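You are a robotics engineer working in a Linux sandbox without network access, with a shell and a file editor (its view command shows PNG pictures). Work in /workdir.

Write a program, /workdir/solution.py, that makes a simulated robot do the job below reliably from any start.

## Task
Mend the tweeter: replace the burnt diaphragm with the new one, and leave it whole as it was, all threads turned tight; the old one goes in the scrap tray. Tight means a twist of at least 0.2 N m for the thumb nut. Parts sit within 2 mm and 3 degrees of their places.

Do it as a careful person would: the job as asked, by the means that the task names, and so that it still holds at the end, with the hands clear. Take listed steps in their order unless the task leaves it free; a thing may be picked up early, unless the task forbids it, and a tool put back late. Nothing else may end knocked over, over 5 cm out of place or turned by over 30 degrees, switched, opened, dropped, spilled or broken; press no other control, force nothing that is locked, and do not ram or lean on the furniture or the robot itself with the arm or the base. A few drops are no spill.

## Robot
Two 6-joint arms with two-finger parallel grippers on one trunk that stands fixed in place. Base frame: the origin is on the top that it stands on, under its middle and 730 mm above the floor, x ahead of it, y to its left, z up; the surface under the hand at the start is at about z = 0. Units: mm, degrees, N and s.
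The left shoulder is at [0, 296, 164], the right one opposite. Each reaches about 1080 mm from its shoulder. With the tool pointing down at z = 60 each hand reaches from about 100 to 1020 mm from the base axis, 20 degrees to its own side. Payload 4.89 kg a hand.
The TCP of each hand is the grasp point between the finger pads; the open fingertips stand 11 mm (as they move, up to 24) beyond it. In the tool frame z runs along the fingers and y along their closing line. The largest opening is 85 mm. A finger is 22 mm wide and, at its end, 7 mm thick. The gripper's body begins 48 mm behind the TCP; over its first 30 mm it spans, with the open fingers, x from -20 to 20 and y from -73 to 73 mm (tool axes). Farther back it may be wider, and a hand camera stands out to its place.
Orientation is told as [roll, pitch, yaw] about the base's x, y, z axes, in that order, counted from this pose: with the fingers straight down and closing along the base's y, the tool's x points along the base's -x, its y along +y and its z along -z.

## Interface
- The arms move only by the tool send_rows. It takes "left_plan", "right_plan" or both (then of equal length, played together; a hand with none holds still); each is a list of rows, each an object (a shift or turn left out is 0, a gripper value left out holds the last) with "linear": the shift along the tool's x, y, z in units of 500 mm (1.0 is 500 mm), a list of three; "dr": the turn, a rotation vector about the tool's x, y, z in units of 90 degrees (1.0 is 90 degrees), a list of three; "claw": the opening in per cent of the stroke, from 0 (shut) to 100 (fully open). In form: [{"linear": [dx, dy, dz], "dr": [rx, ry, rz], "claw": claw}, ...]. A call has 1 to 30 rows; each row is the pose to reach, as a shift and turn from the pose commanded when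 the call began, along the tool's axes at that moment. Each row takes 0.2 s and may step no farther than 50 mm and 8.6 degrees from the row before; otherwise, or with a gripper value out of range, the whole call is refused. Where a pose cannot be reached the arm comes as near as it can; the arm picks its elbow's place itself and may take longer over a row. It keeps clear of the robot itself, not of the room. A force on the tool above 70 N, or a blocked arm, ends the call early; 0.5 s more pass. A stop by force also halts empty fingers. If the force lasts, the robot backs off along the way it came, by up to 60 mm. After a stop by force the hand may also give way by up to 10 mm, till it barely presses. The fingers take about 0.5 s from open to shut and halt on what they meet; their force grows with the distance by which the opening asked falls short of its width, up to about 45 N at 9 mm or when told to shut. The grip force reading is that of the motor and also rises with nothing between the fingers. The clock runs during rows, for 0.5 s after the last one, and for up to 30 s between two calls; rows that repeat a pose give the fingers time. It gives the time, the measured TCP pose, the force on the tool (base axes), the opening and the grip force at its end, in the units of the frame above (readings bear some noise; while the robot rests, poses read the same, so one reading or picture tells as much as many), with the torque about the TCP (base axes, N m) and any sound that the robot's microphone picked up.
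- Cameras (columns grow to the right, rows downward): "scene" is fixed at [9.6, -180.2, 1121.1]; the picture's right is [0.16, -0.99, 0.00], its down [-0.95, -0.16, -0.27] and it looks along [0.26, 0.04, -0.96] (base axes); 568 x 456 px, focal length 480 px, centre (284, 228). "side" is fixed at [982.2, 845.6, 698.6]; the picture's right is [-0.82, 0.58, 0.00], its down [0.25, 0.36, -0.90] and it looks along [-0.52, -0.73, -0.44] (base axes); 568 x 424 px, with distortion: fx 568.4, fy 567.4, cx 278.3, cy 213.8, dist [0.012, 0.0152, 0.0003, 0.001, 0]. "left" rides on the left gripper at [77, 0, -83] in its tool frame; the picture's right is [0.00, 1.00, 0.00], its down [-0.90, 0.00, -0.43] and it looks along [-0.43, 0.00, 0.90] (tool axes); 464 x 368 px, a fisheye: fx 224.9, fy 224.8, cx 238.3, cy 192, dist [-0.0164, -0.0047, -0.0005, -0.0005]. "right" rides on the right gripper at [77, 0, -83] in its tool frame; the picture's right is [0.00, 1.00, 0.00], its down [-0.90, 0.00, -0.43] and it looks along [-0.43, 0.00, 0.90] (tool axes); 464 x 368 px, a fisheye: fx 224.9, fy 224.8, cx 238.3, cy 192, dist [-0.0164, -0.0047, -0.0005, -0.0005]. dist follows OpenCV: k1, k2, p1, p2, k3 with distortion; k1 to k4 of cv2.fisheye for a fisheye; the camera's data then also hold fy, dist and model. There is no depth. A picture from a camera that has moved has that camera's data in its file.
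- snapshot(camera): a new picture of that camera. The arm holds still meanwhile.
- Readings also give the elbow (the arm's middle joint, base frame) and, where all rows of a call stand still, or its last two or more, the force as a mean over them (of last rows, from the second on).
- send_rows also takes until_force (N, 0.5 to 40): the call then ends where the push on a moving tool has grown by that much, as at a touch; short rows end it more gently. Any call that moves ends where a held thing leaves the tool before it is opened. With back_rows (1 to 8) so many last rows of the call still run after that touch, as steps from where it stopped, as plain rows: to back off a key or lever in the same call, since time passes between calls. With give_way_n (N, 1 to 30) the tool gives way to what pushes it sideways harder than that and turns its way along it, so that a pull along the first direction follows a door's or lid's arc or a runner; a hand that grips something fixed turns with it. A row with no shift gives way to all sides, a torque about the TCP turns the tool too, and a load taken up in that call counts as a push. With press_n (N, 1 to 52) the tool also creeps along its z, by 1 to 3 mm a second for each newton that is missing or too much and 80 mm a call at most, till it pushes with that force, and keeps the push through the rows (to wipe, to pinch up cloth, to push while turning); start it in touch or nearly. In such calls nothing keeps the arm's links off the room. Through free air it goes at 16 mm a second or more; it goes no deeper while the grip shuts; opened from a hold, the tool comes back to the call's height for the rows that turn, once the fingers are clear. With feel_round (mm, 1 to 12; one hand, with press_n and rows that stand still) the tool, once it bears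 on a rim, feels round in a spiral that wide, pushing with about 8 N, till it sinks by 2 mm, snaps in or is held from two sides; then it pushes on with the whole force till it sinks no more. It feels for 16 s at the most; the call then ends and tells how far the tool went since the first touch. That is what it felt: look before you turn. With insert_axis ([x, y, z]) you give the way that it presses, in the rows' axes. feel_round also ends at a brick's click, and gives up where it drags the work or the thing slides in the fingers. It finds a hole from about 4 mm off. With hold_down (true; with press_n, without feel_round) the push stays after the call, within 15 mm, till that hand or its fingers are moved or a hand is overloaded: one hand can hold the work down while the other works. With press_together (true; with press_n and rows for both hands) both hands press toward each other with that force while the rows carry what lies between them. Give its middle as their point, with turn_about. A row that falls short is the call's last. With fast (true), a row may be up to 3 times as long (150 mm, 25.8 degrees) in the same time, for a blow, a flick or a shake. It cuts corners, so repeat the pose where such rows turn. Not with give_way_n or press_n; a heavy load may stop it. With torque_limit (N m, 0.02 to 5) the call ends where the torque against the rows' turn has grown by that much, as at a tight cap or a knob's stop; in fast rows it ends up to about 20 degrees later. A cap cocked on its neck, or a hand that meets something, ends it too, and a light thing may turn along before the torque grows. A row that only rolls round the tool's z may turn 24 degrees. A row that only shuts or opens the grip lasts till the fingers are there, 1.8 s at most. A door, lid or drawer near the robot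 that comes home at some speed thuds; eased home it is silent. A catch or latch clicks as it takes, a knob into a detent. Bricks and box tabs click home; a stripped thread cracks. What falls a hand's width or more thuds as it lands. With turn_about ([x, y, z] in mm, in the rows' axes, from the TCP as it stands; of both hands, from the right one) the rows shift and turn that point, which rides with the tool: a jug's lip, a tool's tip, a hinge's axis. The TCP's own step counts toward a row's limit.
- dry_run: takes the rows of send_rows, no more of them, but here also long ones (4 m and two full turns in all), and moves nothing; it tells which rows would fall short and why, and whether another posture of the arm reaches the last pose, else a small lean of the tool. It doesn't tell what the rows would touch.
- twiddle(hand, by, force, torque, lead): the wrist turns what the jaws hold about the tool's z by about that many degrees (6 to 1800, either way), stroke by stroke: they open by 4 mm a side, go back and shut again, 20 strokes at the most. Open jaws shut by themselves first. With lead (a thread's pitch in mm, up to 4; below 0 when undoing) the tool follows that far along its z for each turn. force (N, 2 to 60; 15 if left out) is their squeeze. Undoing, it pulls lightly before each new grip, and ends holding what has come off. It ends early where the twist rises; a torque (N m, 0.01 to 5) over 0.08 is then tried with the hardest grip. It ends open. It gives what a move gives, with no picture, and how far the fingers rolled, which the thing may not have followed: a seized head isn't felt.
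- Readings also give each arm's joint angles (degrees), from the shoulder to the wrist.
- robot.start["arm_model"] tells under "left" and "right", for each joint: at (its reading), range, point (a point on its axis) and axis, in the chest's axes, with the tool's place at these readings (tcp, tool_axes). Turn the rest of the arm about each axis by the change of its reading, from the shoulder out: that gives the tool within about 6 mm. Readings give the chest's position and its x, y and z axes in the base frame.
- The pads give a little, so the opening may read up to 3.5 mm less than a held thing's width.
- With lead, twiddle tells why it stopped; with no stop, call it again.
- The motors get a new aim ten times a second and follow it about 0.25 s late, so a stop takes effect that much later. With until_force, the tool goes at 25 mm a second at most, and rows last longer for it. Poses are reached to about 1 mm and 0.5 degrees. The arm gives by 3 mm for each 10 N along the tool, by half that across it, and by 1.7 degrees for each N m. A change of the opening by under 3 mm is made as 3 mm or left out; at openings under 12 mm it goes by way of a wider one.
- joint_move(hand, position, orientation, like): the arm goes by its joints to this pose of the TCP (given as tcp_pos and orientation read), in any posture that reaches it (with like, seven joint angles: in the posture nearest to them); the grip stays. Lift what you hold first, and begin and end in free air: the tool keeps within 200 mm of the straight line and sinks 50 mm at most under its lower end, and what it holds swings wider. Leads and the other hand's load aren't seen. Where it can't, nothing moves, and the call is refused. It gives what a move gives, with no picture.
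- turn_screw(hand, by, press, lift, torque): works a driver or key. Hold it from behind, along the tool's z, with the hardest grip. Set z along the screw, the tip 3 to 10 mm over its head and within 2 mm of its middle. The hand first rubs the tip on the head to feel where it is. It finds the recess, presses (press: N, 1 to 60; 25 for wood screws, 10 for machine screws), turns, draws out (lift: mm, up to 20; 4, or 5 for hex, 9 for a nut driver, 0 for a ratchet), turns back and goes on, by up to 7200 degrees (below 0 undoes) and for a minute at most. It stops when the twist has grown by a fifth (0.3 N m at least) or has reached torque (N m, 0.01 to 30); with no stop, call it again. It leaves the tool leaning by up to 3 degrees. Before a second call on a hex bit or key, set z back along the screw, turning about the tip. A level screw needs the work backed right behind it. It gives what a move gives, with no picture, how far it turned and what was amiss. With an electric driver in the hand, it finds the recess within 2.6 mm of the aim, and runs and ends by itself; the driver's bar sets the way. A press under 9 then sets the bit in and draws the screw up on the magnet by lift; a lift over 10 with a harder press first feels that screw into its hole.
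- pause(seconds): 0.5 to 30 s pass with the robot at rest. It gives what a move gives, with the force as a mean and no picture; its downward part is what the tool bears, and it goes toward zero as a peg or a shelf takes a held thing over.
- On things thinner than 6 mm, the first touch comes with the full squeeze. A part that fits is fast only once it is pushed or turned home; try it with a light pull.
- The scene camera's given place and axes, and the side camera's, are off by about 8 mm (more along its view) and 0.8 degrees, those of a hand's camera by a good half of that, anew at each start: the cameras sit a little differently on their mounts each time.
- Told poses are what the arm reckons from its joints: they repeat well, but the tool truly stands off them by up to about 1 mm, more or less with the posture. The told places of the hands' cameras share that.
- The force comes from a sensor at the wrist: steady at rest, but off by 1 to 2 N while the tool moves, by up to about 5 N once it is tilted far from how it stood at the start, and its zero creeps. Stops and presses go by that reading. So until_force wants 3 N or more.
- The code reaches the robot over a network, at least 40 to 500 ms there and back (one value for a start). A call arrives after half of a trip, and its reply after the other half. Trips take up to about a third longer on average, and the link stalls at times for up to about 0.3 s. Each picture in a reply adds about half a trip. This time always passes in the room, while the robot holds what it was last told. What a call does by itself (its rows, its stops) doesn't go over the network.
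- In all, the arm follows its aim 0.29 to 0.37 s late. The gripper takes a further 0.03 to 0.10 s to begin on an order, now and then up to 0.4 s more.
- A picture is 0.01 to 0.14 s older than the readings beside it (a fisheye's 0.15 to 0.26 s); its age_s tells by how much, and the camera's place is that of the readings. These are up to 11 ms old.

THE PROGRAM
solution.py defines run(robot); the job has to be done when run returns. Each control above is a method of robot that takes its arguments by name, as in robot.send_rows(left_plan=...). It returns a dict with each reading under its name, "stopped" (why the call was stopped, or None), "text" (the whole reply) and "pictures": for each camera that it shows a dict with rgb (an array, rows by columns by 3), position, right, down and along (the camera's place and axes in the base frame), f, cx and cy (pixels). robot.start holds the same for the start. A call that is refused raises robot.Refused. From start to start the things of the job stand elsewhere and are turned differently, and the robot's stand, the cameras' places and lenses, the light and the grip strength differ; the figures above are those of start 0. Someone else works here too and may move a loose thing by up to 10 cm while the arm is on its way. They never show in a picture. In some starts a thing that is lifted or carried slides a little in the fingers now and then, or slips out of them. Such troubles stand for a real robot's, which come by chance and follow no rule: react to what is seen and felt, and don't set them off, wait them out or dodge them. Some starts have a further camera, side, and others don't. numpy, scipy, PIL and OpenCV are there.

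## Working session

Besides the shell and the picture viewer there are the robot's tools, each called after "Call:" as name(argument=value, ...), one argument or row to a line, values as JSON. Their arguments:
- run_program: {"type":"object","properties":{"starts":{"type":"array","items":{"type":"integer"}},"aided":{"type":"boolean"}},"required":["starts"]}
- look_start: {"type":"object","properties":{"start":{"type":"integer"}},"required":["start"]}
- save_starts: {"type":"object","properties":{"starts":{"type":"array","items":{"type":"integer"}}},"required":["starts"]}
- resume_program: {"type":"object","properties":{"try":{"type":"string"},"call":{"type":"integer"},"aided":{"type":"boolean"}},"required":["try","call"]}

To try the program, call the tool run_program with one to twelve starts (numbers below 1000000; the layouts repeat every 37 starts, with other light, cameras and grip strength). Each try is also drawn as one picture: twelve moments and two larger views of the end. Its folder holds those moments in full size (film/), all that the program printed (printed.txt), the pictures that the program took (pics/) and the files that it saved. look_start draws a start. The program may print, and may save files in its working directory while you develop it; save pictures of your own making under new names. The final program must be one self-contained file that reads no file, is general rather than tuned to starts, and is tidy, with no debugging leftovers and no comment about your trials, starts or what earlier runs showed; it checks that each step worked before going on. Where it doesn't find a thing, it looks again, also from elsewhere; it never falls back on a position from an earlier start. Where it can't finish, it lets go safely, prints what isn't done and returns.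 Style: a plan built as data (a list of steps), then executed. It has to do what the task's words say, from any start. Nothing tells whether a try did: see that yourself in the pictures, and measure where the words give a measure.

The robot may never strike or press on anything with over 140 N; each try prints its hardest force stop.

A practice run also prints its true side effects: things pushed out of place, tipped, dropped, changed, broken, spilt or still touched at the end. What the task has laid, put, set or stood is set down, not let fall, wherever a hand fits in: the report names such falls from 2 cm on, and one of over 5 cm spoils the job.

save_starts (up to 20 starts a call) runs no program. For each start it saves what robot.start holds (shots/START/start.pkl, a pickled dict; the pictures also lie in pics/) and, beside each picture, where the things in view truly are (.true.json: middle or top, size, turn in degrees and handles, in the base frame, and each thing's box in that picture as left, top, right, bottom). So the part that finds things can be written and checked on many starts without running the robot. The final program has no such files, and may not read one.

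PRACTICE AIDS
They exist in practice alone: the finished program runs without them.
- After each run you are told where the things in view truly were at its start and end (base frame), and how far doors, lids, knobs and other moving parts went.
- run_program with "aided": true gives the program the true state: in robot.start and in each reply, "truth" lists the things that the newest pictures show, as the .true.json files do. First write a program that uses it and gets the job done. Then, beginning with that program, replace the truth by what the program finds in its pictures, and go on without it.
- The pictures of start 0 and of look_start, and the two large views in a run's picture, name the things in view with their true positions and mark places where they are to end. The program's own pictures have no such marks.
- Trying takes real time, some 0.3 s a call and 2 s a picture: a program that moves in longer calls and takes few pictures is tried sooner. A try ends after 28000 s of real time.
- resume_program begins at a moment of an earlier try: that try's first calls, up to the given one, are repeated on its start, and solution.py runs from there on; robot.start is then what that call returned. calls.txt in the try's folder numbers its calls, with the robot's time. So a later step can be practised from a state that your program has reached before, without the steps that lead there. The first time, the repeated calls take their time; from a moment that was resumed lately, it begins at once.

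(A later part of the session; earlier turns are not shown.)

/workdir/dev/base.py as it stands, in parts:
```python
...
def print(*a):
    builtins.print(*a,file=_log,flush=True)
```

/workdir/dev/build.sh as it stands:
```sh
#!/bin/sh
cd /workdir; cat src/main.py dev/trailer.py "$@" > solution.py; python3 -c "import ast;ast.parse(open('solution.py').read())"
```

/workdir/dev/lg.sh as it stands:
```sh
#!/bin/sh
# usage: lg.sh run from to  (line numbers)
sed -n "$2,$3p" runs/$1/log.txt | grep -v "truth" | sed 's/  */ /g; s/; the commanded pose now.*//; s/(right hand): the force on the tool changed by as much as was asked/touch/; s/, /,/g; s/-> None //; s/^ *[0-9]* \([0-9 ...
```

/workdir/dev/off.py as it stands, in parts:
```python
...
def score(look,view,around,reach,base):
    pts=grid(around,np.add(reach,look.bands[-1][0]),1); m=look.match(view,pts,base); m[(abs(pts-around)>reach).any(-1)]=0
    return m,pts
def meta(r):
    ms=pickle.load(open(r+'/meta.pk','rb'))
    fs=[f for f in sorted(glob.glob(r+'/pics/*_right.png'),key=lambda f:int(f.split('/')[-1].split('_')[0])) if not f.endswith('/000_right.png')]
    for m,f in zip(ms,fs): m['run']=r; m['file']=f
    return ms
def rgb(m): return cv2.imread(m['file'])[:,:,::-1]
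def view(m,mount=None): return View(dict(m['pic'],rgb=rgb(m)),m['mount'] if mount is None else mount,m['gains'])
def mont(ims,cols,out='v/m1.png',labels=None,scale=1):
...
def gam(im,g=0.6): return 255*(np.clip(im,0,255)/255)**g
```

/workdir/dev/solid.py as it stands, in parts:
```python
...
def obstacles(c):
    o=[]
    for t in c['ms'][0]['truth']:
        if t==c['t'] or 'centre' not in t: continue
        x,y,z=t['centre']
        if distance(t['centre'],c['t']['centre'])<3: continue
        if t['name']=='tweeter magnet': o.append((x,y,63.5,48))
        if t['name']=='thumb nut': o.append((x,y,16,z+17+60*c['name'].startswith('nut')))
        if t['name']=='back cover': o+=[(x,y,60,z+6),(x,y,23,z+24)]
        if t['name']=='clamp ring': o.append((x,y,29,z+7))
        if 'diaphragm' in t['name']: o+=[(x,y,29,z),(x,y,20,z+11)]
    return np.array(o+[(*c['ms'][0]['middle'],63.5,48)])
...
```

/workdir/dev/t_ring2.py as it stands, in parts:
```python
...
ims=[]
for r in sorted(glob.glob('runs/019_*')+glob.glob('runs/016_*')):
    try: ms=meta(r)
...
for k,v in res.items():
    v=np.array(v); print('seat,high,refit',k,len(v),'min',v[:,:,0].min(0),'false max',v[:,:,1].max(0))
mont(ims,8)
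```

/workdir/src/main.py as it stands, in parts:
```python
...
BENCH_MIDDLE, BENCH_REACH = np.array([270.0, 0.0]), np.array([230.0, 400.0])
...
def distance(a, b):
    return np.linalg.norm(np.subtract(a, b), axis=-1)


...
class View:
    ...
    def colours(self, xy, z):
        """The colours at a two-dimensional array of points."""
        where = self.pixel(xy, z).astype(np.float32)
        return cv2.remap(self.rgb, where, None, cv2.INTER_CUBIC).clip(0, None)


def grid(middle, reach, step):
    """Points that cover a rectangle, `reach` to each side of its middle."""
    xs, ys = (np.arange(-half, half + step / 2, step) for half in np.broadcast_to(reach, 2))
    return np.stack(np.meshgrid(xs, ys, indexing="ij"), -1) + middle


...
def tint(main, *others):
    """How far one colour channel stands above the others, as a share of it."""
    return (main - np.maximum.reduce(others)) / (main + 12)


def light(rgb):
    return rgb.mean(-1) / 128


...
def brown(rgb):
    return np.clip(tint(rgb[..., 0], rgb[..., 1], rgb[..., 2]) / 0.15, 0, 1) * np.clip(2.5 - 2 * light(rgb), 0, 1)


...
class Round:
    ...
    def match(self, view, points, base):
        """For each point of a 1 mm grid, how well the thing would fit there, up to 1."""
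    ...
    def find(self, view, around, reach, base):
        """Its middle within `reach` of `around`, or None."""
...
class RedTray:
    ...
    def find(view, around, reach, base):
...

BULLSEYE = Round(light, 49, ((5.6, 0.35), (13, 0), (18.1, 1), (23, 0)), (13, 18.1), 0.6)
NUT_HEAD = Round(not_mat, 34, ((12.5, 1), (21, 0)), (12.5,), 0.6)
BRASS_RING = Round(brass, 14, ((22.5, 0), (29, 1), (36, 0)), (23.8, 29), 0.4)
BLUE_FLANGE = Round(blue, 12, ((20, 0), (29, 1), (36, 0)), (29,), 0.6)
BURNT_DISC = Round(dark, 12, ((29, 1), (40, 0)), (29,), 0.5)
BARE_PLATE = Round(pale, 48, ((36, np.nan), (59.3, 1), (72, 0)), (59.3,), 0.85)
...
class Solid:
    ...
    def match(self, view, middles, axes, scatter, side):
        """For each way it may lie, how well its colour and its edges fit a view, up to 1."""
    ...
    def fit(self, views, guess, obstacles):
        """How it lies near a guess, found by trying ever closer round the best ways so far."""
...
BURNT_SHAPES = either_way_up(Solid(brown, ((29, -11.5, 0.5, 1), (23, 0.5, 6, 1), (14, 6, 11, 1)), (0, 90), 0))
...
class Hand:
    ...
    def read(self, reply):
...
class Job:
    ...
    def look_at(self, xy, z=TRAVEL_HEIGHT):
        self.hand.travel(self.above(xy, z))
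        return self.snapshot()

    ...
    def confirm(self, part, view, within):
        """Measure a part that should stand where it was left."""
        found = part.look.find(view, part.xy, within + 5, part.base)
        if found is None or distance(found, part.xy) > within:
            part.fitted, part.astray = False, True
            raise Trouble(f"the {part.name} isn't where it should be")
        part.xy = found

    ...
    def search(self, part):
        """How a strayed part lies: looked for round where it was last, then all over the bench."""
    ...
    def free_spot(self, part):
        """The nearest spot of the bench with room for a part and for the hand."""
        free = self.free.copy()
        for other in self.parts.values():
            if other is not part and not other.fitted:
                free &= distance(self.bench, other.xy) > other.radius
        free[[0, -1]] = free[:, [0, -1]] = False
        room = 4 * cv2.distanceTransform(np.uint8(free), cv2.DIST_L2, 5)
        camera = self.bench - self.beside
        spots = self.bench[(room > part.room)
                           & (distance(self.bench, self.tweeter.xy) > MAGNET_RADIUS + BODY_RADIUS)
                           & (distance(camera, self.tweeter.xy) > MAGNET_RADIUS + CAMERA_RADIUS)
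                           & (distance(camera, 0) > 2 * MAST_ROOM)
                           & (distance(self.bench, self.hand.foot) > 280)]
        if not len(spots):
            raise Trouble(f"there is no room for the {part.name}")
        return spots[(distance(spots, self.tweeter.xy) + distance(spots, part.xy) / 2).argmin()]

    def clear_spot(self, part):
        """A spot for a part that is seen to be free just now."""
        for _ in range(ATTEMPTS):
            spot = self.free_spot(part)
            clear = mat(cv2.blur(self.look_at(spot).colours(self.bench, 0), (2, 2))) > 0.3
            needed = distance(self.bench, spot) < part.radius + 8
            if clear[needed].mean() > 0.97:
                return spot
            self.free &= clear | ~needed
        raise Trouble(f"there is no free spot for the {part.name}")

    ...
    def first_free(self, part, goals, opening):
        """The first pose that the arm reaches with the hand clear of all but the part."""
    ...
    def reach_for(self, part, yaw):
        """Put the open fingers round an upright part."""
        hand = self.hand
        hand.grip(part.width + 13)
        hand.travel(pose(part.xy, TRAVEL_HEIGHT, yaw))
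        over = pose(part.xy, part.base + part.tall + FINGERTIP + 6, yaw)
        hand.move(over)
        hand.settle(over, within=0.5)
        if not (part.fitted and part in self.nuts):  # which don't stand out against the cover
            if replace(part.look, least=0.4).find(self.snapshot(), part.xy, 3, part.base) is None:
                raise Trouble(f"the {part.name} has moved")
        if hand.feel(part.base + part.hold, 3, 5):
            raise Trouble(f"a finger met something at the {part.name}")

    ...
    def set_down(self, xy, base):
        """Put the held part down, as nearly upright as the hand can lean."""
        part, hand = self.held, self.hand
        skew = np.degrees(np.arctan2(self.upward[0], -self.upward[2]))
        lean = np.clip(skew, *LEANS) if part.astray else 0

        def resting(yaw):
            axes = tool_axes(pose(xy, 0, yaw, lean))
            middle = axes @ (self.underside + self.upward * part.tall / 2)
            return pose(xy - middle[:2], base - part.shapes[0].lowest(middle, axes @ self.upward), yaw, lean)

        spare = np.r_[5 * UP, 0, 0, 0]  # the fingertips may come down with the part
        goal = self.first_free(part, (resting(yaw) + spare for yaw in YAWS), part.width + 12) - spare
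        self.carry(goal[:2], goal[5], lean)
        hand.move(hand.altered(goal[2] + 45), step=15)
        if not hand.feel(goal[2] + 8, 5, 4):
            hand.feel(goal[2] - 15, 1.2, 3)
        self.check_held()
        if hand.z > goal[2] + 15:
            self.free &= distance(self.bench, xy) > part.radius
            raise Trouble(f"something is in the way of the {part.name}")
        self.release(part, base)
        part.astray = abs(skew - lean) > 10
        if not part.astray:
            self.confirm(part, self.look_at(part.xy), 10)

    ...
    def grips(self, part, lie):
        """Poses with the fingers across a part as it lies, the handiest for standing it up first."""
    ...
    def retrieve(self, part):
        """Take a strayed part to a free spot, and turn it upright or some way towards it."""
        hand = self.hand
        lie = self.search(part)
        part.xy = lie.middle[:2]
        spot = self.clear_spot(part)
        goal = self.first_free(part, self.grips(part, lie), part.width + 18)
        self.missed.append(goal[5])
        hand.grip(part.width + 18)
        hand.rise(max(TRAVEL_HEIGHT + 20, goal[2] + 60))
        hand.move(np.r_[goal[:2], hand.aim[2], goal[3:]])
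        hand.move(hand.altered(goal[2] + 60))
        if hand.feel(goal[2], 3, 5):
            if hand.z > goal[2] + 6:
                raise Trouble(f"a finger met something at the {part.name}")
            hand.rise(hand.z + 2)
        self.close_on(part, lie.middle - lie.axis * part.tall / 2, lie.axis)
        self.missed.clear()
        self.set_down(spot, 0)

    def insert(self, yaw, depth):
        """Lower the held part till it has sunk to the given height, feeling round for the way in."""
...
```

```bash
cd /workdir; cat > dev/ev.py <<'E'
import sys,glob,re
# events of the recoveries, with the truth of the part concerned
KEY={'cover':'cover','ring':'ring','burnt diaphragm':'burnt','new diaphragm':'diaph'}
for r in sorted(glob.glob('runs/%s_*'%sys.argv[1])):
    if len(sys.argv)>2 and not any(r.endswith('start'+a) for a in sys.argv[2:]): continue
    L=open(r+'/log.txt').read().split('\n'); print(r[5:]); part=None; tr=None; out=[]
    for n,l in enumerate(L,1):
        b=re.sub(r'\s+',' ',l[18:]).strip()
        m=re.match(r'retrieve\((.*)\)',b)
        if m: part=m[1]; tr=None
        if b.startswith('truth') and part:
            t=re.findall(KEY.get(part,'nut')+r'(\[[^ ]*)',b)
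            if t: tr=' '.join(t)
        if b.startswith('DROPPED'): out.append('L%d DROP %s'%(n,re.sub(r'(\[ ?\S+ \S+ \S+).*',r'\1]',b[8:])))
        m=re.match(r'search\(.*-> \[(\S+) \[(.*?)\] \[(.*?)\]',b)
        if m:
            import numpy as np
            c=np.array(m[2].split(),float); a=np.array(m[3].split(),float)
            out.append('    true %s found %s %s t%.0f'%(tr,m[1],np.round(c).astype(int),np.degrees(np.arccos(a[2]))))
        if b.startswith('FAILED') and 'left the tool' not in b: out.append('    L%d %s%s'%(n,b[7:90],' true %s'%tr if 'found' in b else ''))
    last=None;k=0
    for o in out:
        key=re.sub(r'L\d+','',o)[:44]
        k=k+1 if key==last or (len(out)>2 and key in seen) else 0 if True else 0
        if 'DROP' in o: seen=set(); cnt=0
        cnt+=1
        if cnt<=int(__import__('os').environ.get('N',6)): print(' ',o)
        last=key
    seen=set()
E
sed -i 's/^    last=None;k=0/    last=None;k=0;seen=set();cnt=0/' dev/ev.py; python3 dev/ev.py 022
```

```text
022_start1021
  L248 DROP cover at [308.3 -17.4 154.7]
      true None found 0.73 [427  33  37] t0
      L272 the fingers don't have the cover
      true None found 0.73 [427  35  37] t0
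      L291 the fingers don't have the cover
      true None found 0.73 [427  34  38] t0
022_start1023
  L246 DROP cover at [204.2 -78.4 154.9]
      true [201,-54,61]/-84/49 found 0.86 [200 -55  60] t48
      L275 the hand has no room for the cover
      true [201,-54,61]/-84/49 found 0.87 [201 -54  61] t49
      L300 the hand has no room for the cover
      true [201,-54,61]/-84/49 found 0.87 [200 -54  61] t49
022_start1024
  L245 DROP cover at [320.1 -45. 154.3]
      true None found 0.71 [374 -27  36] t0
      L269 the fingers don't have the cover
      true None found 0.73 [375 -27  37] t0
      L288 the fingers don't have the cover
      true None found 0.73 [375 -28  36] t0
022_start1025
  L245 DROP cover at [203.7 -84.1 154.4]
      true [214,-81,25]/-90/0 found 0.83 [215 -81  25] t0
  L313 DROP ring at [275.1 7.7 119.1]
      true [317,-12,52]/-111/19 found 0.73 [317 -12  53] t16
  L378 DROP burnt diaphragm at [317.4 -0.5 123.2]
      true [338,-48,78]/-114/55 found 0.88 [338 -48  73] t59
  L445 DROP burnt diaphragm at [226.6 161.3 122.8]
      true [214,125,35]/-21/0 found 0.72 [209 121  29] t52
      L491 something is in the way of the burnt diaphragm
      L500 something is in the way of the burnt diaphragm
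      L510 something is in the way of the burnt diaphragm
      L519 something is in the way of the burnt diaphragm
022_start1027
  L244 DROP cover at [294.4 -87.1 122.9]
      true [294,-87,73]/-49/0 found 0.87 [294 -86  71] t0
  L310 DROP ring at [311.4 -15.1 119.8]
      true [270,-28,48]/-109/48 found 0.75 [270 -28  47] t48
  L376 DROP burnt diaphragm at [281.1 -44.3 122.8]
      true [294,-87,59]/-49/0 found 0.89 [294 -86  58] t8
  L443 DROP burnt diaphragm at [249. 237.6 122.2]
      L563 the burnt diaphragm can't be found true None
      L679 the burnt diaphragm can't be found true None
      L795 the burnt diaphragm can't be found true None
      L911 the burnt diaphragm can't be found true None
      L1027 the burnt diaphragm can't be found true None
022_start1028
  L244 DROP cover at [248.4 -35.4 154.3]
      true [277,-81,87]/-45/12 found 0.89 [278 -81  85] t11
  L311 DROP ring at [436.5 -20.1 118.6]
      true [404,-36,7]/-40/0 found 0.80 [405 -36  10] t0
  L378 DROP burnt diaphragm at [254.4 47.9 123.6]
      L498 the burnt diaphragm can't be found true None
      L614 the burnt diaphragm can't be found true None
      L730 the burnt diaphragm can't be found true None
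      L846 the burnt diaphragm can't be found true None
      L962 the burnt diaphragm can't be found true None
022_start1029
  L246 DROP cover at [ 256.7 -164. 154.4]
      true [266,-114,50]/-151/28 found 0.88 [ 266 -115   49] t28
      L292 the cover isn't where it should be
      true [313,320,25]/135/0 found 0.88 [312 319  24] t0
      L318 there is no room for the cover
      true [313,320,25]/135/0 found 0.88 [313 320  24] t0
022_start1032
  L244 DROP cover at [304.4 -61.5 154.5]
      true [313,-19,73]/-115/0 found 0.80 [314 -19  71] t0
  L337 DROP burnt diaphragm at [205.1 198.2 122.4]
      true [203,214,16]/145/160 found 0.74 [204 214  15] t157
      true [120,-121,11]/5/0 found 0.86 [ 121 -121   11] t0
  L447 DROP burnt diaphragm at [ 289.3 -257.7 122.2]
      true [288,-257,11]/9/0 found 0.86 [ 289 -256   12] t0
  L545 DROP new diaphragm at [378.1 126.7 123.]
      true [390,179,15]/-97/0 found 0.79 [390 180  13] t0
  L615 DROP new diaphragm at [316.5 299.9 122.1]
      true [316,303,11]/-98/0 found 0.82 [316 303  12] t0
  L687 DROP new diaphragm at [413.3 307.7 122.1]
      true [413,308,11]/-98/0 found 0.80 [413 308  12] t0
      L723 there is no room for the new diaphragm
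      true [413,308,11]/-98/0 found 0.80 [413 308  12] t0
      L753 there is no room for the new diaphragm
      true [413,308,11]/-98/0 found 0.80 [413 308  12] t0
022_start1033
  L248 DROP cover at [205.8 -66.2 154.3]
      true [192,-57,88]/-84/1 found 0.80 [193 -58  85] t0
  L315 DROP ring at [332.3 11.7 119.4]
      true [308,10,7]/-89/0 found 0.79 [309  10   7] t0
  L382 DROP burnt diaphragm at [194.2 178.3 122.]
      L501 the burnt diaphragm can't be found true None
      L615 the burnt diaphragm can't be found true None
      L729 the burnt diaphragm can't be found true None
      L843 the burnt diaphragm can't be found true None
      L957 the burnt diaphragm can't be found true None
022_start1034
  L248 DROP cover at [177.9 -35.9 154.3]
      true [179,-36,73]/-99/0 found 0.87 [178 -37  71] t0
  L314 DROP ring at [216.3 -52.6 118.3]
      true [179,-35,67]/-99/0 found 0.62 [178 -37  64] t0
  L380 DROP burnt diaphragm at [219.1 116.6 122.4]
      true None found 0.67 [ 332 -104   15] t0
      L441 the fingers don't have the burnt diaphragm
      true None found 0.67 [ 331 -105   15] t0
      L476 the fingers don't have the burnt diaphragm
      true None found 0.67 [ 332 -104   15] t0
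022_start1036
  L274 DROP ring at [ 253.6 -111.7 119.1]
      true [223,-112,68]/-113/16 found 0.76 [ 224 -112   67] t16
  L340 DROP burnt diaphragm at [212.8 -10.7 122.5]
      L460 the burnt diaphragm can't be found true None
      L576 the burnt diaphragm can't be found true None
      L692 the burnt diaphragm can't be found true None
      L808 the burnt diaphragm can't be found true None
      L924 the burnt diaphragm can't be found true None
022_start1037
  L249 DROP cover at [388.2 -67.7 154.6]
      true [389,-49,25]/-89/0 found 0.88 [390 -50  25] t0
  L318 DROP ring at [146.6 56.6 119.3]
      true [154,25,7]/-81/0 found 0.81 [155  24   7] t0
      true None found 0.81 [196   4   9] t0
  L410 DROP burnt diaphragm at [ 210.7 -104.3 121.5]
      true [211,-104,59]/-72/0 found 0.91 [ 212 -105   57] t8
  L477 DROP burnt diaphragm at [251.7 318.5 81.8]
      true [256,316,11]/-83/0 found 0.86 [257 316  14] t8
  L575 DROP new diaphragm at [301.9 32.5 122.2]
      true [326,69,11]/-83/0 found 0.82 [326  69  13] t0
  L645 DROP new diaphragm at [300.4 156.5 121.9]
      true [313,144,33]/-78/31 found 0.72 [314 143  33] t34
  L715 DROP new diaphragm at [351.1 306.9 95.6]
      true [351,307,11]/-73/0 found 0.83 [351 306  13] t0
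      L752 there is no room for the new diaphragm
      true [351,307,11]/-73/0 found 0.83 [352 307  13] t0
      L783 there is no room for the new diaphragm
      true [351,307,11]/-73/0 found 0.83 [351 307  12] t0
```

```bash
cd /workdir; ls runs/022_start1028/film; for r in 1027 1028 1033 1034 1036; do echo $r; grep -B4 -A0 "DROPPED burnt" runs/022_start$r/log.txt | tail -5 | sed 's/  */ /g' | cut -c1-150; done; python3 - <<'E'
import sys; sys.path.insert(0,'/workdir/dev')
from off import *
ims=[];lab=[]
for r in (1027,1028,1033,1034,1036,1021):
    f=sorted(glob.glob('runs/022_start%d/film/*'%r))
    f=[x for x in f if 'end' in x] or f[-1:]
    im=cv2.imread(f[0])[:,:,::-1]; ims.append(cv2.resize(im,(520,int(520*im.shape[0]/im.shape[1])))); lab.append(r)
mont(ims,3,labels=lab)
E
```

```text
00_0s.png
01_52s.png
02_88s.png
03_150s.png
04_240s.png
05_336s.png
06_520s.png
07_681s.png
08_842s.png
09_1037s.png
10_1213s.png
11_1439s.png
1027
 408 698.2 1247 first_free(burnt diaphragm, gen, 70) -> [209.21 195.69 34.05 0. 0. 0. ] A[-0.1 -0.2 0. 0. ] P[319.5, 311.0, 25.0] O[0.1, 0.0, 0.0] F[0
 408 698.2 1247 carry([209.21 195.69], 0.00, 0)
 412 706.3 1261 rest() -> None A[ 0.2 -0. -0.2 0. ] P[249.1, 237.6, 122.2] O[0.2, 0.0, 0.0] F[0.07, 0.71, -0.71] T[-0.13, 0.02, -0.01] w64.5 gf0
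 413 707.5 1263 rest() -> None A[ 0.3 -0. -0.2 0. ] P[249.0, 237.6, 122.2] O[0.2, 0.0, 0.0] F[0.09, 0.75, -0.71] T[-0.15, -0.01, -0.02] w64.5 gf0
 413 707.5 1263 DROPPED burnt diaphragm at [249. 237.6 122.2 0.2 0. -0. ]
1028
 341 563.6 1055 first_free(burnt diaphragm, gen, 70) -> [219.4 189.23 35.07 0. 0. 0. ] A[-0.4 -0.3 -1. -0.1] P[290.4, -93.7, 74.0] O[-0.1, -0.1, -16.8
 341 563.6 1055 carry([219.4 189.23], 0.00, 0)
 345 571.4 1069 rest() -> None A[ 0.3 -0.3 -0.5 -0.1] P[254.4, 47.9, 123.5] O[-0.2, -0.1, -8.3] F[0.16, 0.05, -0.19] T[0.02, -0.05, -0.01] w64.4 gf0
 346 572.5 1070 rest() -> None A[ 0.3 -0.3 -0.6 -0.1] P[254.4, 47.9, 123.6] O[-0.2, -0.1, -8.3] F[0.17, 0.11, -0.25] T[0.0, 0.02, -0.01] w64.4 gf0
 346 572.5 1070 DROPPED burnt diaphragm at [254.4 47.9 123.6 -0.2 -0.1 -8.3]
1033
 346 661.7 1184 first_free(burnt diaphragm, gen, 70) -> [198.46 223.05 34.45 0. 0. 0. ] A[ 0.1 0.2 -0.4 0.3] P[172.1, -43.2, 73.4] O[-0.1, 0.0, 6.8] F
 346 661.7 1184 carry([198.46 223.05], 0.00, 0)
 350 671.7 1200 rest() -> None A[-0.1 0.4 0.4 0.2] P[194.2, 178.3, 122.0] O[-0.1, -0.2, 1.0] F[0.53, 0.04, -1.33] T[0.0, 0.06, -0.02] w64.3 gf0
 351 673.1 1202 rest() -> None A[-0.1 0.4 0.4 0.2] P[194.2, 178.3, 122.0] O[-0.1, -0.2, 1.0] F[0.51, 0.05, -1.34] T[0.0, 0.08, -0.02] w64.3 gf0
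 351 673.1 1202 DROPPED burnt diaphragm at [194.2 178.3 122. -0.1 -0.2 1. ]
1034
 347 572.1 1088 first_free(burnt diaphragm, gen, 70) -> [246.14 213.5 34.45 0. 0. 0. ] A[-0.1 0.1 -0.3 -0.3] P[177.9, -36.1, 73.3] O[0.0, -0.3, -8.5] 
 347 572.1 1088 carry([246.14 213.5 ], 0.00, 0)
 351 580.0 1099 rest() -> None A[ 0.5 -0.1 -0.2 0.2] P[219.1, 116.6, 122.5] O[-0.1, -0.1, -3.6] F[0.1, -0.96, -0.4] T[0.12, -0.01, 0.01] w64.3 gf0
 352 581.1 1101 rest() -> None A[ 0.5 -0.1 -0.1 0.2] P[219.1, 116.6, 122.4] O[-0.1, -0.1, -3.6] F[0.08, -0.95, -0.37] T[0.13, 0.02, 0.01] w64.3 gf0
 352 581.1 1101 DROPPED burnt diaphragm at [219.1 116.6 122.4 -0.1 -0.1 -3.6]
1036
 306 484.5 922 first_free(burnt diaphragm, gen, 70) -> [216.32 189.99 34.6 0. 0. 0. ] A[-0.1 0.2 -0.6 0.1] P[210.3, -111.0, 73.6] O[0.0, 0.0, -18.7] F
 306 484.5 922 carry([216.32 189.99], 0.00, 0)
 310 491.1 935 rest() -> None A[-0.5 0.1 0.1 0.1] P[212.8, -10.7, 122.5] O[0.0, -0.2, -12.5] F[-0.64, -0.25, 0.9] T[0.02, -0.09, -0.01] w64.4 gf0
 311 492.2 937 rest() -> None A[-0.5 0.1 0.1 0.1] P[212.8, -10.7, 122.5] O[-0.1, -0.2, -12.5] F[-0.63, -0.26, 0.9] T[0.03, -0.12, -0.01] w64.4 gf0
 311 492.2 937 DROPPED burnt diaphragm at [212.8 -10.7 122.5 -0.1 -0.2 -12.5]
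```

View /workdir/v/m1.png

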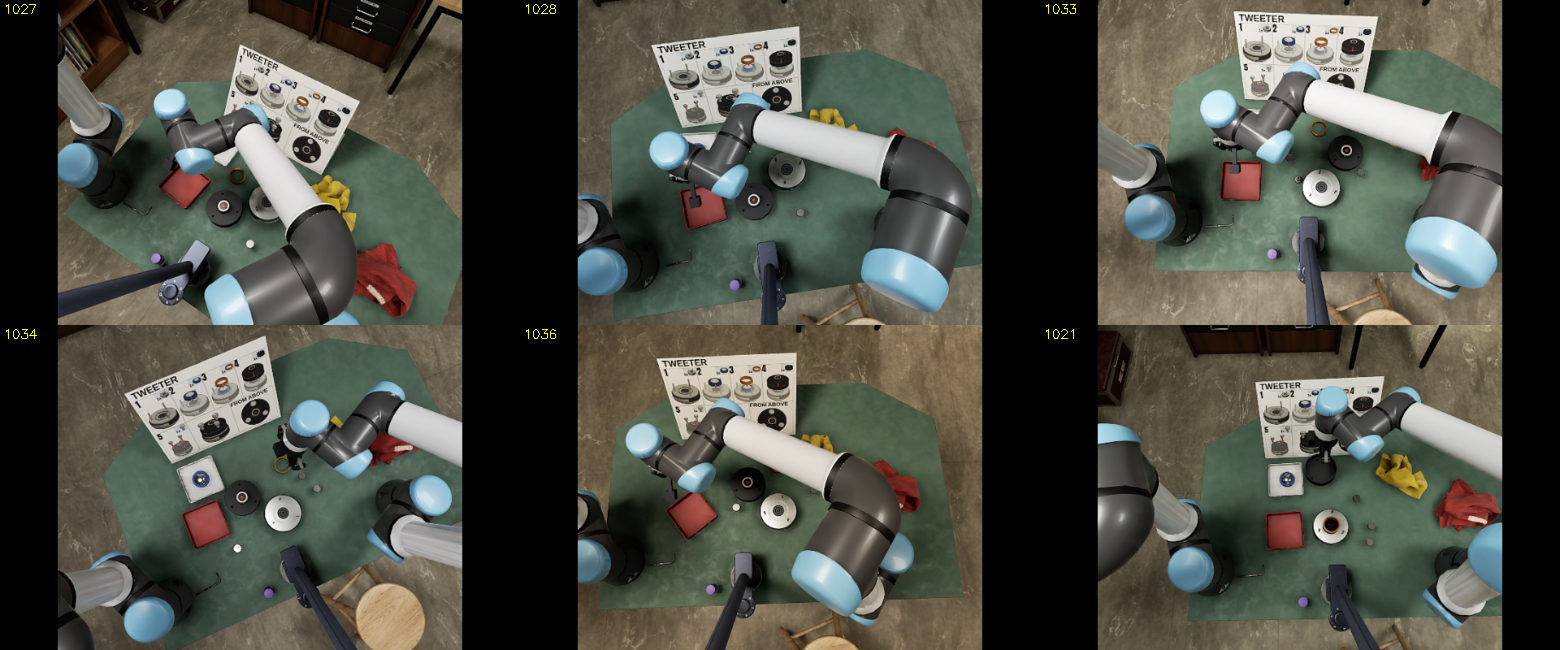

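```bash
cd /workdir; dev/lg.sh 022_start1023 256 276 | cut -c1-200; echo; dev/lg.sh 022_start1029 262 294 | grep -v "grip(" | cut -c1-160; sed -n 285,292p runs/022_start1029/log.txt | grep -o "cover\[[^ ]*"; echo; dev/lg.sh 022_start1037 340 385 | grep -v "grip(\| fit \|dry" | cut -c1-130;  sed -n 318,385p runs/022_start1037/log.txt | grep -o "ring\[[^ ]*" | uniq
```

```text
420 fit dull (0,90) 4 guess [210.2 -66.4 50. ] -> 0.88 [200.73 -53.97 60.83] tilt 50 toward -164
420 fit dull (0,90) 4 guess [192.2 -6.4 10. ] -> 0.69 [207.02 -47.55 61.1 ] tilt 43 toward -176
420 fit dull (0,90) 4 guess [252.2 -18.4 74. ] -> 0.56 [225.67 -54.23 71. ] tilt 45 toward -9
420 fit dull (0,90) 4 guess [ 261.2 -102.4 10. ] -> 0.49 [235.89 -75.62 62.59] tilt 79 toward -41
420 fit dull (0,90) 4 guess [165.2 -36.4 122. ] -> 0.60 [200.31 -53. 91.67] tilt 57 toward -169
420 fit dull (0,90) 4 guess [ 195.2 -126.4 10. ] -> 0.40 [204.12 -81.01 63.83] tilt 61 toward -143
432 fit dull (0,90) 4 guess [200.73 -53.97 60.83] -> 0.86 [199.75 -54.58 60.01] tilt 48 toward -164
432 search(cover) -> [0.86 [199.75 -54.58 60.01] [-0.72 -0.2 0.67]] A[-0.1 0.1 0.2 0. ] P[294.4,-136.6,170.6] O[0.1,-0.1,0.0] F[-0.3,0.6,0.0] T[-0.1,-0.04,-0.04] w35.9 gf
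432 clear_spot(cover)
432 free_spot(cover) -> [ 140. -136.] A[-0.1 0.1 0.2 0. ] P[294.4,-136.6,170.6] O[0.1,-0.1,0.0] F[-0.3,0.6,0.0] T[-0.1,-0.04,-0.04] w35.9 gf0
435 TROUBLE in first_free the hand has no room for the cover A[-0.3 0.3 -0.6 0. ] P[213.9,-138.9,170.6] O[0.1,-0.1,0.0] F[0.2,0.2,-0.5] T[-0.02,0.02,-0.03] w35.9 gf0
435 TROUBLE in retrieve the hand has no room for the cover A[-0.3 0.3 -0.6 0. ] P[213.9,-138.9,170.6] O[0.1,-0.1,0.0] F[0.2,0.2,-0.5] T[-0.02,0.02,-0.03] w35.9 gf0
435 FAILED the hand has no room for the cover
435 ===== tidy_up middle [246.98 -39.59] studs 17.011105040088296 lead [0. 0.]

383 fit dull (0,90) 4 guess [ 316.7 -152. 10. ] -> 0.66 [ 267.28 -124.02 57.41] tilt 41 toward -78
383 fit dull (0,90) 4 guess [ 202.7 -131. 10. ] -> 0.53 [ 252.24 -126.31 66.39] tilt 54 toward -144
393 fit dull (0,90) 4 guess [ 266.24 -115.22 48.42] -> 0.88 [ 266.2 -114.85 49.19] tilt 29 toward -103
393 search(cover) -> [0.88 [ 266.2 -114.85 49.19] [-0.11 -0.47 0.88]] A[-0.2 0.6 -0.3 -0.1] P[355.3,-195.4,170.3] O[-0.2,0.1,0.1] F[-0.1,0.0,-0.2] T[-0.01,-0.01
393 clear_spot(cover)
393 free_spot(cover) -> [ 252. -164.] A[-0.2 0.6 -0.3 -0.1] P[355.3,-195.4,170.3] O[-0.2,0.1,0.1] F[-0.1,0.0,-0.2] T[-0.01,-0.01,-0.01] w35.6 gf0
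395 free_spot(cover) -> [312. 320.] A[-0.3 0.4 -0.5 -0.1] P[321.2,-164.0,170.5] O[-0.2,0.1,0.1] F[0.0,-0.1,-0.6] T[0.01,-0.01,-0.01] w35.6 gf0
399 first_free(cover,list48,64) -> [ 263.2 -127.87 78.72 0. -20. 77.01] A[-0.5 -0. 0. -0.1] P[381.4,320.4,170.0] O[-0.2,0.1,0.1] F[0.0,-0.3,-0.5] T[0.03,0.0,0.0
410 feel(78.72,3,5) -> False A[-0.4 0.2 -0.2 0.1] P[263.6,-128.1,78.9] O[0.1,-20.1,76.9] F[0.6,-0.7,-1.0] T[0.16,0.05,0.07] w64.8 gf0
411 underside [-6.1 0. 57. ] upward [ 0.15 0. -0.99]
411 set_down([312. 320.],0)
411 first_free(cover,gen,58) -> [314.34 320. 62.32 0. 8.45 0. ] A[-0.3 0.3 -0.4 0.1] P[263.5,-128.2,79.1] O[0.1,-20.1,76.9] F[0.32,-1.43,-0.24] T[0.15,0.03,0.03
411 carry([314.34 320. ],0.00,8.45)
429 feel(65.32,5,4) -> False A[-0.6 0.1 0.6 0.1] P[314.9,319.9,64.7] O[0.2,8.6,-0.1] F[-0.4,-0.1,-1.5] T[0.02,-0.05,0.01] w45.9 gf46
431 ! stopped in row 10 touch
431 feel(42.32,1.20,3) -> True A[-0.4 0. 0. 0.1] P[314.7,320.0,57.5] O[0.2,8.6,-0.1] F[-0.9,0.2,-1.5] T[-0.03,-0.11,0.02] w45.9 gf46
434 release(cover,0) A[-0.3 0. 0.1 0.1] P[314.6,320.0,82.4] O[0.2,8.6,-0.1] F[-0.5,-0.3,-0.2] T[0.05,-0.06,-0.02] w58.1 gf0
437 find light 5.6 base 0 score 0.58 None None
437 TROUBLE in set_down the cover isn't where it should be A[-0.1 0.5 -0.3 0.1] P[381.2,320.1,170.3] O[-0.1,-0.1,-0.1] F[-0.1,0.3,-0.2] T[-0.06,-0.01,0.0] w58.1
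437 TROUBLE in retrieve the cover isn't where it should be A[-0.1 0.5 -0.3 0.1] P[381.2,320.1,170.3] O[-0.1,-0.1,-0.1] F[-0.1,0.3,-0.2] T[-0.06,-0.01,0.0] w58.1
437 FAILED the cover isn't where it should be
437 ===== tidy_up middle [286.21 -24.02] studs 60.225968731567264 lead [0. 0.]
437 retrieve(cover)
cover[313,320,25]/135/0

547 search(ring) -> [0.81 [154.8 24.46 7.4 ] [ 0.02 -0.02 1. ]] A[ 0.3 0.3 -0.2 0.1] P[256.0,-58.8,170.2] O[0.1,-0.1,-0.1] F[0.5,1
547 clear_spot(ring)
547 free_spot(ring) -> [120. 124.] A[ 0.3 0.3 -0.2 0.1] P[256.0,-58.8,170.2] O[0.1,-0.1,-0.1] F[0.5,1.1,-0.3] T[-0.16,0.07,0.0] w4
550 first_free(ring,list2112,76) -> [154.78 24.47 22.4 0. 0. 0. ] A[1.2 0.2 0.5 0.1] P[200.7,120.4,169.5] O[0.0,-0.2,-0.1] F[0.9,0
561 feel(22.40,3,5) -> False A[-0.2 0.5 0.1 0.1] P[155.0,24.0,22.3] O[0.1,-0.2,-0.1] F[0.8,1.3,0.2] T[-0.18,0.12,0.0] w75.5 gf0
563 underside [ 0.41 0. 21.9 ] upward [-0.02 0. -1. ]
563 set_down([120. 124.],0)
563 first_free(ring,gen,70) -> [119.93 124. 27.31 0. -1.27 0. ] A[-0.2 0.6 0.1 0.1] P[155.0,23.9,22.3] O[0.1,-0.2,-0.1] F[0.55,0.7
563 carry([119.93 124. ],0.00,-1.27)
567 ! heard: thud | stopped in row 9 (right hand): the held thing left the tool; the commanded pose is now the measured one
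567 TROUBLE in carry the hand didn't get to its place (stopped in row 9 (right hand): the held thing left the tool; the commanded 
567 TROUBLE in set_down the hand didn't get to its place (stopped in row 9 (right hand): the held thing left the tool; the command
567 TROUBLE in retrieve the hand didn't get to its place (stopped in row 9 (right hand): the held thing left the tool; the command
567 FAILED the hand didn't get to its place (stopped in row 9 (right hand): the held thing left the tool; the commanded pose is no
567 ===== tidy_up middle [ 211.27 -103.93] studs 18.243501919321716 lead [0. 0.]
569 retrieve(ring)
569 search(ring)
589 search(ring) -> [0.81 [196.36 4.23 8.77] [-0.07 -0.01 1. ]] A[0.7 0.9 0.1 0.1] P[297.2,-79.9,169.9] O[0.2,-0.1,-0.1] F[0.6,0.6
589 clear_spot(ring)
589 free_spot(ring) -> [120. 124.] A[0.7 0.9 0.1 0.1] P[297.2,-79.9,169.9] O[0.2,-0.1,-0.1] F[0.6,0.6,-0.1] T[-0.08,0.1,0.0] w47.6
592 first_free(ring,list2112,76) -> [196.43 4.24 23.77 0. 0. 60. ] A[ 0.4 0.9 -0.4 0.1] P[201.5,119.7,170.4] O[0.1,-0.2,-0.1] F[0.
604 feel(23.77,3,5) -> False A[ 0. 0.6 -0. 0. ] P[196.4,3.6,23.8] O[0.1,-0.2,60.0] F[0.7,0.1,-0.5] T[0.01,0.11,0.01] w75.5 gf0
606 underside [-0.77 0. 22.12] upward [ 0.04 0. -1. ]
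606 set_down([120. 124.],0)
606 first_free(ring,gen,70) -> [120.17 124. 28.65 0. 2.45 0. ] A[ 0. 0.6 -0.1 0. ] P[196.4,3.6,23.9] O[0.1,-0.2,60.0] F[0.71,0.02,
606 carry([120.17 124. ],0.00,2.45)
619 feel(31.65,5,4) -> False A[0.1 0.1 0.4 0.2] P[120.1,123.9,31.2] O[0.0,2.4,-0.2] F[1.0,0.6,-0.2] T[-0.09,0.15,0.02] w57.1 gf35
621 ! stopped in row 9 touch
621 feel(8.65,1.20,3) -> True A[-0. -0.2 0. 0.2] P[120.2,124.2,25.1] O[0.0,2.4,-0.2] F[0.6,0.8,0.5] T[-0.1,0.09,0.02] w57.1 gf35
624 release(ring,0) A[-0.1 -0.2 0. 0.2] P[120.3,124.2,50.1] O[0.0,2.4,-0.2] F[0.8,1.0,-0.6] T[-0.13,0.12,0.0] w70.0 gf0
627 find brass 22.5 base 0 score 0.79 [120.11 123.97] [ 0.07 -0.23]
ring[154,25,7]/-81/0
ring[120,124,7]/-168/180
```

```bash
cd /workdir; cat > dev/t_low.py <<'E'
import sys; sys.path.insert(0,'/workdir/dev')
from off import *
rows={}
for r in sorted(sum((glob.glob('runs/%s_*'%b) for b in sys.argv[1:]),[])):
    for m in meta(r):
        if m['step'].startswith(('survey','calibrate')): continue
        for f in m.get('finds',[]):
            rows.setdefault((f[0],f[1]>10,m['now'][2]>160),[]).append((f[4],r[-4:],m,f))
ims=[];lab=[]
for k,v in sorted(rows.items()):
    v.sort(key=lambda t:t[0]); print(k,len(v),['%.2f %s'%t[:2] for t in v[:5]])
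    for s,r,m,f in v[:2]:
        h={'light':49,'not_mat':34,'brass':14,'blue':12,'dark':12,'pale':48}[f[0]]
        ims.append(gam(view(m).colours(grid(f[2],65,1),f[1]+h),0.8)); lab.append('%s %.2f'%(r,s))
mont(ims,10,labels=lab)
E
OMP_NUM_THREADS=1 python3 dev/t_low.py 021 022
```

```text
('blue', False, np.False_) 9 ['0.73 1032', '0.76 1032', '0.78 1019', '0.79 1032', '0.80 1019']
('blue', False, np.True_) 32 ['0.80 1033', '0.82 1019', '0.83 1019', '0.85 1032', '0.86 1019']
('blue', True, np.True_) 2 ['0.79 1019', '0.89 1020']
('brass', False, np.False_) 3 ['0.15 1020', '0.80 1020', '0.80 1019']
('brass', False, np.True_) 15 ['0.18 1020', '0.65 1020', '0.69 1020', '0.78 1025', '0.79 1037']
('brass', True, np.False_) 10 ['0.59 1027', '0.60 1034', '0.60 1036', '0.61 1028', '0.62 1020']
('brass', True, np.True_) 2 ['0.60 1019', '0.71 1020']
('dark', False, np.False_) 6 ['0.68 1032', '0.68 1027', '0.73 1037', '0.74 1032', '0.80 1025']
('dark', False, np.True_) 16 ['0.62 1037', '0.62 1037', '0.63 1019', '0.63 1037', '0.64 1037']
('dark', True, np.False_) 10 ['0.73 1020', '0.73 1032', '0.74 1027', '0.76 1036', '0.76 1028']
('light', False, np.False_) 3 ['0.70 1019', '0.71 1019', '0.73 1020']
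('light', False, np.True_) 15 ['0.58 1029', '0.61 1037', '0.62 1025', '0.91 1032', '0.92 1034']
('light', True, np.False_) 14 ['0.71 1021', '0.75 1029', '0.76 1019', '0.76 1033', '0.80 1034']
('light', True, np.True_) 72 ['0.89 1019', '0.90 1033', '0.90 1019', '0.90 1033', '0.91 1033']
('not_mat', False, np.False_) 8 ['0.94 1019', '0.94 1020', '0.95 1019', '0.95 1020', '0.95 1019']
('not_mat', False, np.True_) 52 ['0.90 1019', '0.91 1019', '0.91 1019', '0.91 1019', '0.93 1019']
('pale', False, np.True_) 40 ['0.90 1019', '0.91 1019', '0.91 1019', '0.91 1019', '0.91 1019']
```

View /workdir/v/m1.png

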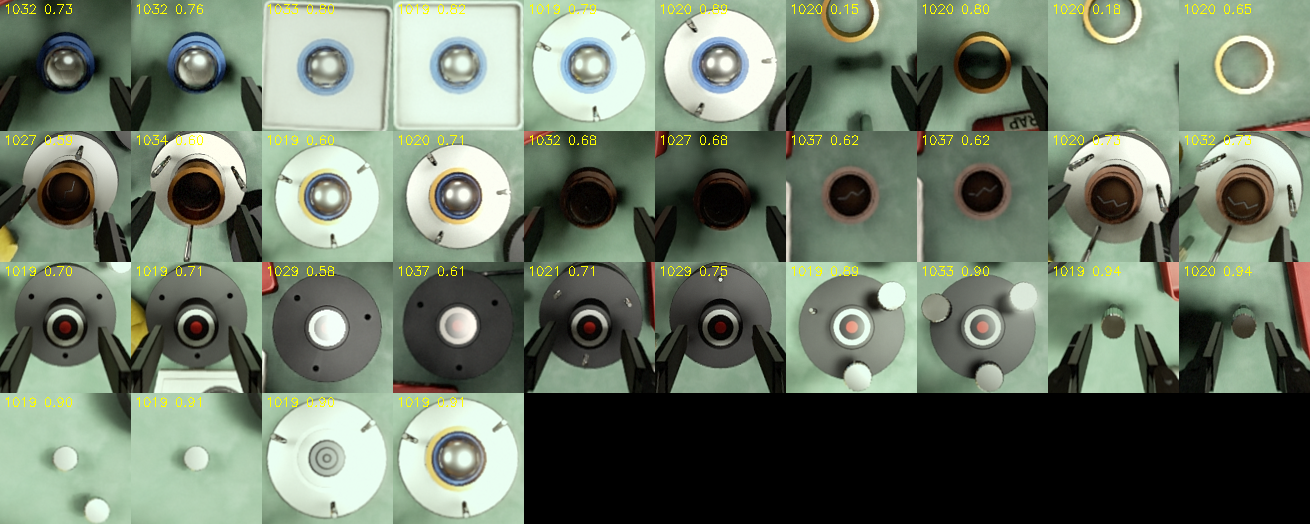

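```bash
cd /workdir; cat > dev/t_bull.py <<'E'
import sys; sys.path.insert(0,'/workdir/dev')
from off import *
pats=[BULLSEYE.bands,((5.6,0.6),(13,0.4),(18.1,1),(23,0)),((5.6,0.55),(13,0.35),(18.1,1),(26,0)),((10,np.nan),(13,0.3),(18.1,1),(24,0)),((5.6,np.nan),(13,0.35),(18.1,1),(26,0))]
res={}
for r in sorted(glob.glob('runs/022_*')+glob.glob('runs/019_*')):
    ms=meta(r); n=0
    cov=[t for t in ms[3]['truth'] if t['name']=='back cover']
    for m in ms:
        if m['step']=='survey' and m['now'][2]>300 and cov and m['gains'][0]!=1:
            v=view(m); row=[]
            for p in pats:
                s,pts=score(replace(BULLSEYE,bands=p),v,BENCH_MIDDLE,BENCH_REACH,48); d=distance(pts,cov[0]['centre'][:2]); row.append((s[d<12].max(),s[d>12].max()))
            res.setdefault('survey',[]).append(row); continue
        for f in m.get('finds',[]):
            if f[0]=='light' and (f[4]<0.8 or n<3) and m['step']!='survey':
                n+=1; v=view(m); row=[]
                for p in pats:
                    s,pts=score(replace(BULLSEYE,bands=p),v,f[2],50,f[1]); d=distance(pts,f[2] if f[3] is None else f[3]); row.append((s[d<4].max(),s[d>8].max()))
                res.setdefault('glare' if f[4]<0.65 and m['now'][2]>160 else 'low' if m['now'][2]<160 else 'top',[]).append(row)
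for k,v in res.items():
    v=np.array(v); print(k,len(v),'min',v[:,:,0].min(0),'false max',v[:,:,1].max(0),'margin',(v[:,:,0]-v[:,:,1]).min(0))
# lying nuts from above
for r in sorted(glob.glob('runs/020_*')+glob.glob('runs/021_*')+glob.glob('runs/022_*1028')):
    o=[]
    for m in meta(r):
        for t in m['truth'] or []:
            if t['name']=='thumb nut' and t['tilt']>20 and t['centre'][2]<20 and distance(view(m).eye[:2],t['centre'][:2])<12 and m['now'][2]<200:
                o.append('%d:%.2f'%(t['tilt'],score(NUT_HEAD,view(m),np.array(t['centre'][:2]),15,0)[0].max()))
    if o: print(r[-4:],*o)
E
OMP_NUM_THREADS=1 python3 dev/t_bull.py
```

```text
survey 48 min [0.51 0.53 0.6  0.56 0.6 ] false max [0.96 0.9  0.9  0.93 0.9 ] margin [-0.09 -0.08 -0.06 -0.08 -0.06]
top 82 min [0.66 0.59 0.68 0.71 0.69] false max [0.29 0.59 0.6  0.63 0.6 ] margin [0.51 0.17 0.21 0.19 0.22]
glare 48 min [-0.02 -0.02 -0.03 -0.02 -0.02] false max [0.28 0.54 0.63 0.62 0.63] margin [-0.3  -0.36 -0.41 -0.39 -0.41]
low 57 min [-0.02  0.08  0.11  0.09  0.1 ] false max [0.6  0.84 0.84 0.89 0.85] margin [-0.61 -0.76 -0.74 -0.81 -0.75]
1002 180:0.83
1004 73:0.64 180:0.91
1007 180:0.85 180:0.68
1009 180:0.85 73:0.61
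1012 90:0.64
1013 180:0.86
1014 90:0.65 90:0.65
1020 180:0.86 90:0.57 90:0.56 73:0.55 73:0.53
```

```bash
cd /workdir; cp src/main.py dev/main_v3.py; python3 - <<'E'
s=open('src/main.py').read()
def rep(a,b):
    global s
    assert s.count(a)==1,(s.count(a),a)
    s=s.replace(a,b)
rep("(13, 18.1), 0.6)","(13, 18.1), 0.45)")
rep("(12.5,), 0.6)","(12.5,), 0.78)")
rep("((20, 0), (29, 1), (36, 0)), (29,), 0.6)","((20, 0), (29, 1), (36, 0)), (29,), 0.5)")
rep("((29, 1), (40, 0)), (29,), 0.5)","((29, 1), (40, 0)), (29,), 0.45)")
rep("replace(part.look, least=0.4).find(","part.look.find(")
rep('''    return np.clip(tint(rgb[..., 0], rgb[..., 1], rgb[..., 2]) / 0.15, 0, 1) * np.clip(2.5 - 2 * light(rgb), 0, 1)
''','''    reddish = tint(rgb[..., 0], rgb[..., 1], rgb[..., 2])
    return np.interp(reddish, (0, 0.15, 0.45, 0.6), (0, 1, 1, 0)) * np.interp(rgb[..., 0], (130, 190), (1, 0))
''')
rep('''        """The nearest spot of the bench with room for a part and for the hand."""''','''        """The spot with room for a part and the hand that is nearest the tweeter, or the part if it has strayed."""''')
rep('''        return spots[(distance(spots, self.tweeter.xy) + distance(spots, part.xy) / 2).argmin()]
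''','''        return spots[(distance(spots, part.xy) + distance(spots, self.tweeter.xy) * (0 if part.astray else 2)).argmin()]
''')
rep('''            needed = distance(self.bench, spot) < part.radius + 8
''','''            clear |= distance(self.bench, part.xy) < 1.4 * part.shapes[0].size + 10
            needed = distance(self.bench, spot) < part.radius + 8
''')
rep("        if hand.z > goal[2] + 15:\n","        if hand.z > goal[2] + 15 and not part.astray:\n")
rep('''        spot = self.clear_spot(part)
        goal = self.first_free(part, self.grips(part, lie), part.width + 18)
''','''        spot = self.clear_spot(part)
        if distance(spot, part.xy) < 4 and lie.axis[2] > 0.98 and lie.middle[2] < part.tall / 2 + 5:
            part.base, part.astray = 0, False
            return self.confirm(part, self.look_at(part.xy), 5)
        goal = self.first_free(part, self.grips(part, lie), part.width + 18)
''')
open('src/main.py','w').write(s)
E
cat > dev/t_brown.py <<'E'
import sys; sys.path.insert(0,'/workdir/dev')
from off import *
import importlib.util
sp=importlib.util.spec_from_file_location('v3','/workdir/dev/main_v3.py'); V3=importlib.util.module_from_spec(sp); sys.modules['v3']=V3; sp.loader.exec_module(V3)
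ims=[];lab=[]
for r in sorted(glob.glob('runs/022_*')):
    groups=[];last=-99
    for m in meta(r):
        if 'search(burnt diaphragm)' in m['stack']:
            t=[t for t in m['truth'] or [] if t['name']=='burnt diaphragm']
            if t and m['now'][2]<240:
                if m['call']-last>8: groups.append((t[0],[]))
                groups[-1][1].append(m); last=m['call']
    for t,ms in groups:
        vs=[view(m) for m in ms]; c=np.array(t['centre'],float); ob=np.array([[0,0,40,1000.]])
        o=[]
        for cue in (V3.brown,brown):
            ls=[replace(s,cue=cue).fit(vs,c+[3,-3,4],ob) for s in BURNT_SHAPES]
            o.append(' '.join('%.2f %s t%3.0f'%(l.match,np.round(l.middle-c).astype(int),np.degrees(np.arccos(l.axis[2]))) for l in ls))
        print(r[-4:],c,t['tilt'],' | '.join(o))
        for v in vs[:2]:
            im=v.colours(grid(c[:2],55,1),c[2]); ims+=[gam(im,0.8),255*brown(im)]
mont(ims,12)
E
OMP_NUM_THREADS=1 python3 dev/t_brown.py
```

```text
1025 [338. -48.  78.] 55 0.88 [ 0  0 -4] t 59 0.85 [-2  8 -8] t124 | 0.88 [ 0  0 -3] t 59 0.85 [-2  8 -8] t123
1025 [214. 125.  35.] 0 0.72 [ 7 -3 -6] t 48 0.72 [ -1  -4 -13] t153 | 0.76 [ 1  1 -4] t 30 0.74 [ -1  -3 -17] t158
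1027 [294. -87.  59.] 0 0.89 [ 0  1 -1] t 10 0.89 [  1   0 -12] t173 | 0.89 [ 1  0 -1] t  7 0.90 [  1   1 -11] t177
1032 [203. 214.  16.] 160 0.71 [-3 -3 10] t 29 0.74 [ 1  0 -2] t159 | 0.80 [-2 -3  8] t 23 0.80 [ 1  1 -1] t157
1032 [ 120. -121.   11.] 0 0.86 [1 0 0] t  1 0.66 [-1  0  5] t148 | 0.87 [1 0 1] t  3 0.66 [0 1 5] t149
1032 [ 288. -257.   11.] 0 0.86 [1 0 1] t  2 0.66 [-1 -1  4] t151 | 0.87 [1 0 1] t  1 0.66 [-1  0  5] t149
1037 [ 211. -104.   59.] 0 0.91 [ 1 -1 -2] t  9 0.90 [  1   1 -11] t165 | 0.91 [ 1 -1 -2] t  7 0.91 [  1   0 -12] t175
1037 [256. 316.  11.] 0 0.86 [0 0 2] t  2 0.71 [-1  0  1] t172 | 0.86 [1 0 2] t  2 0.71 [0 0 0] t177
```

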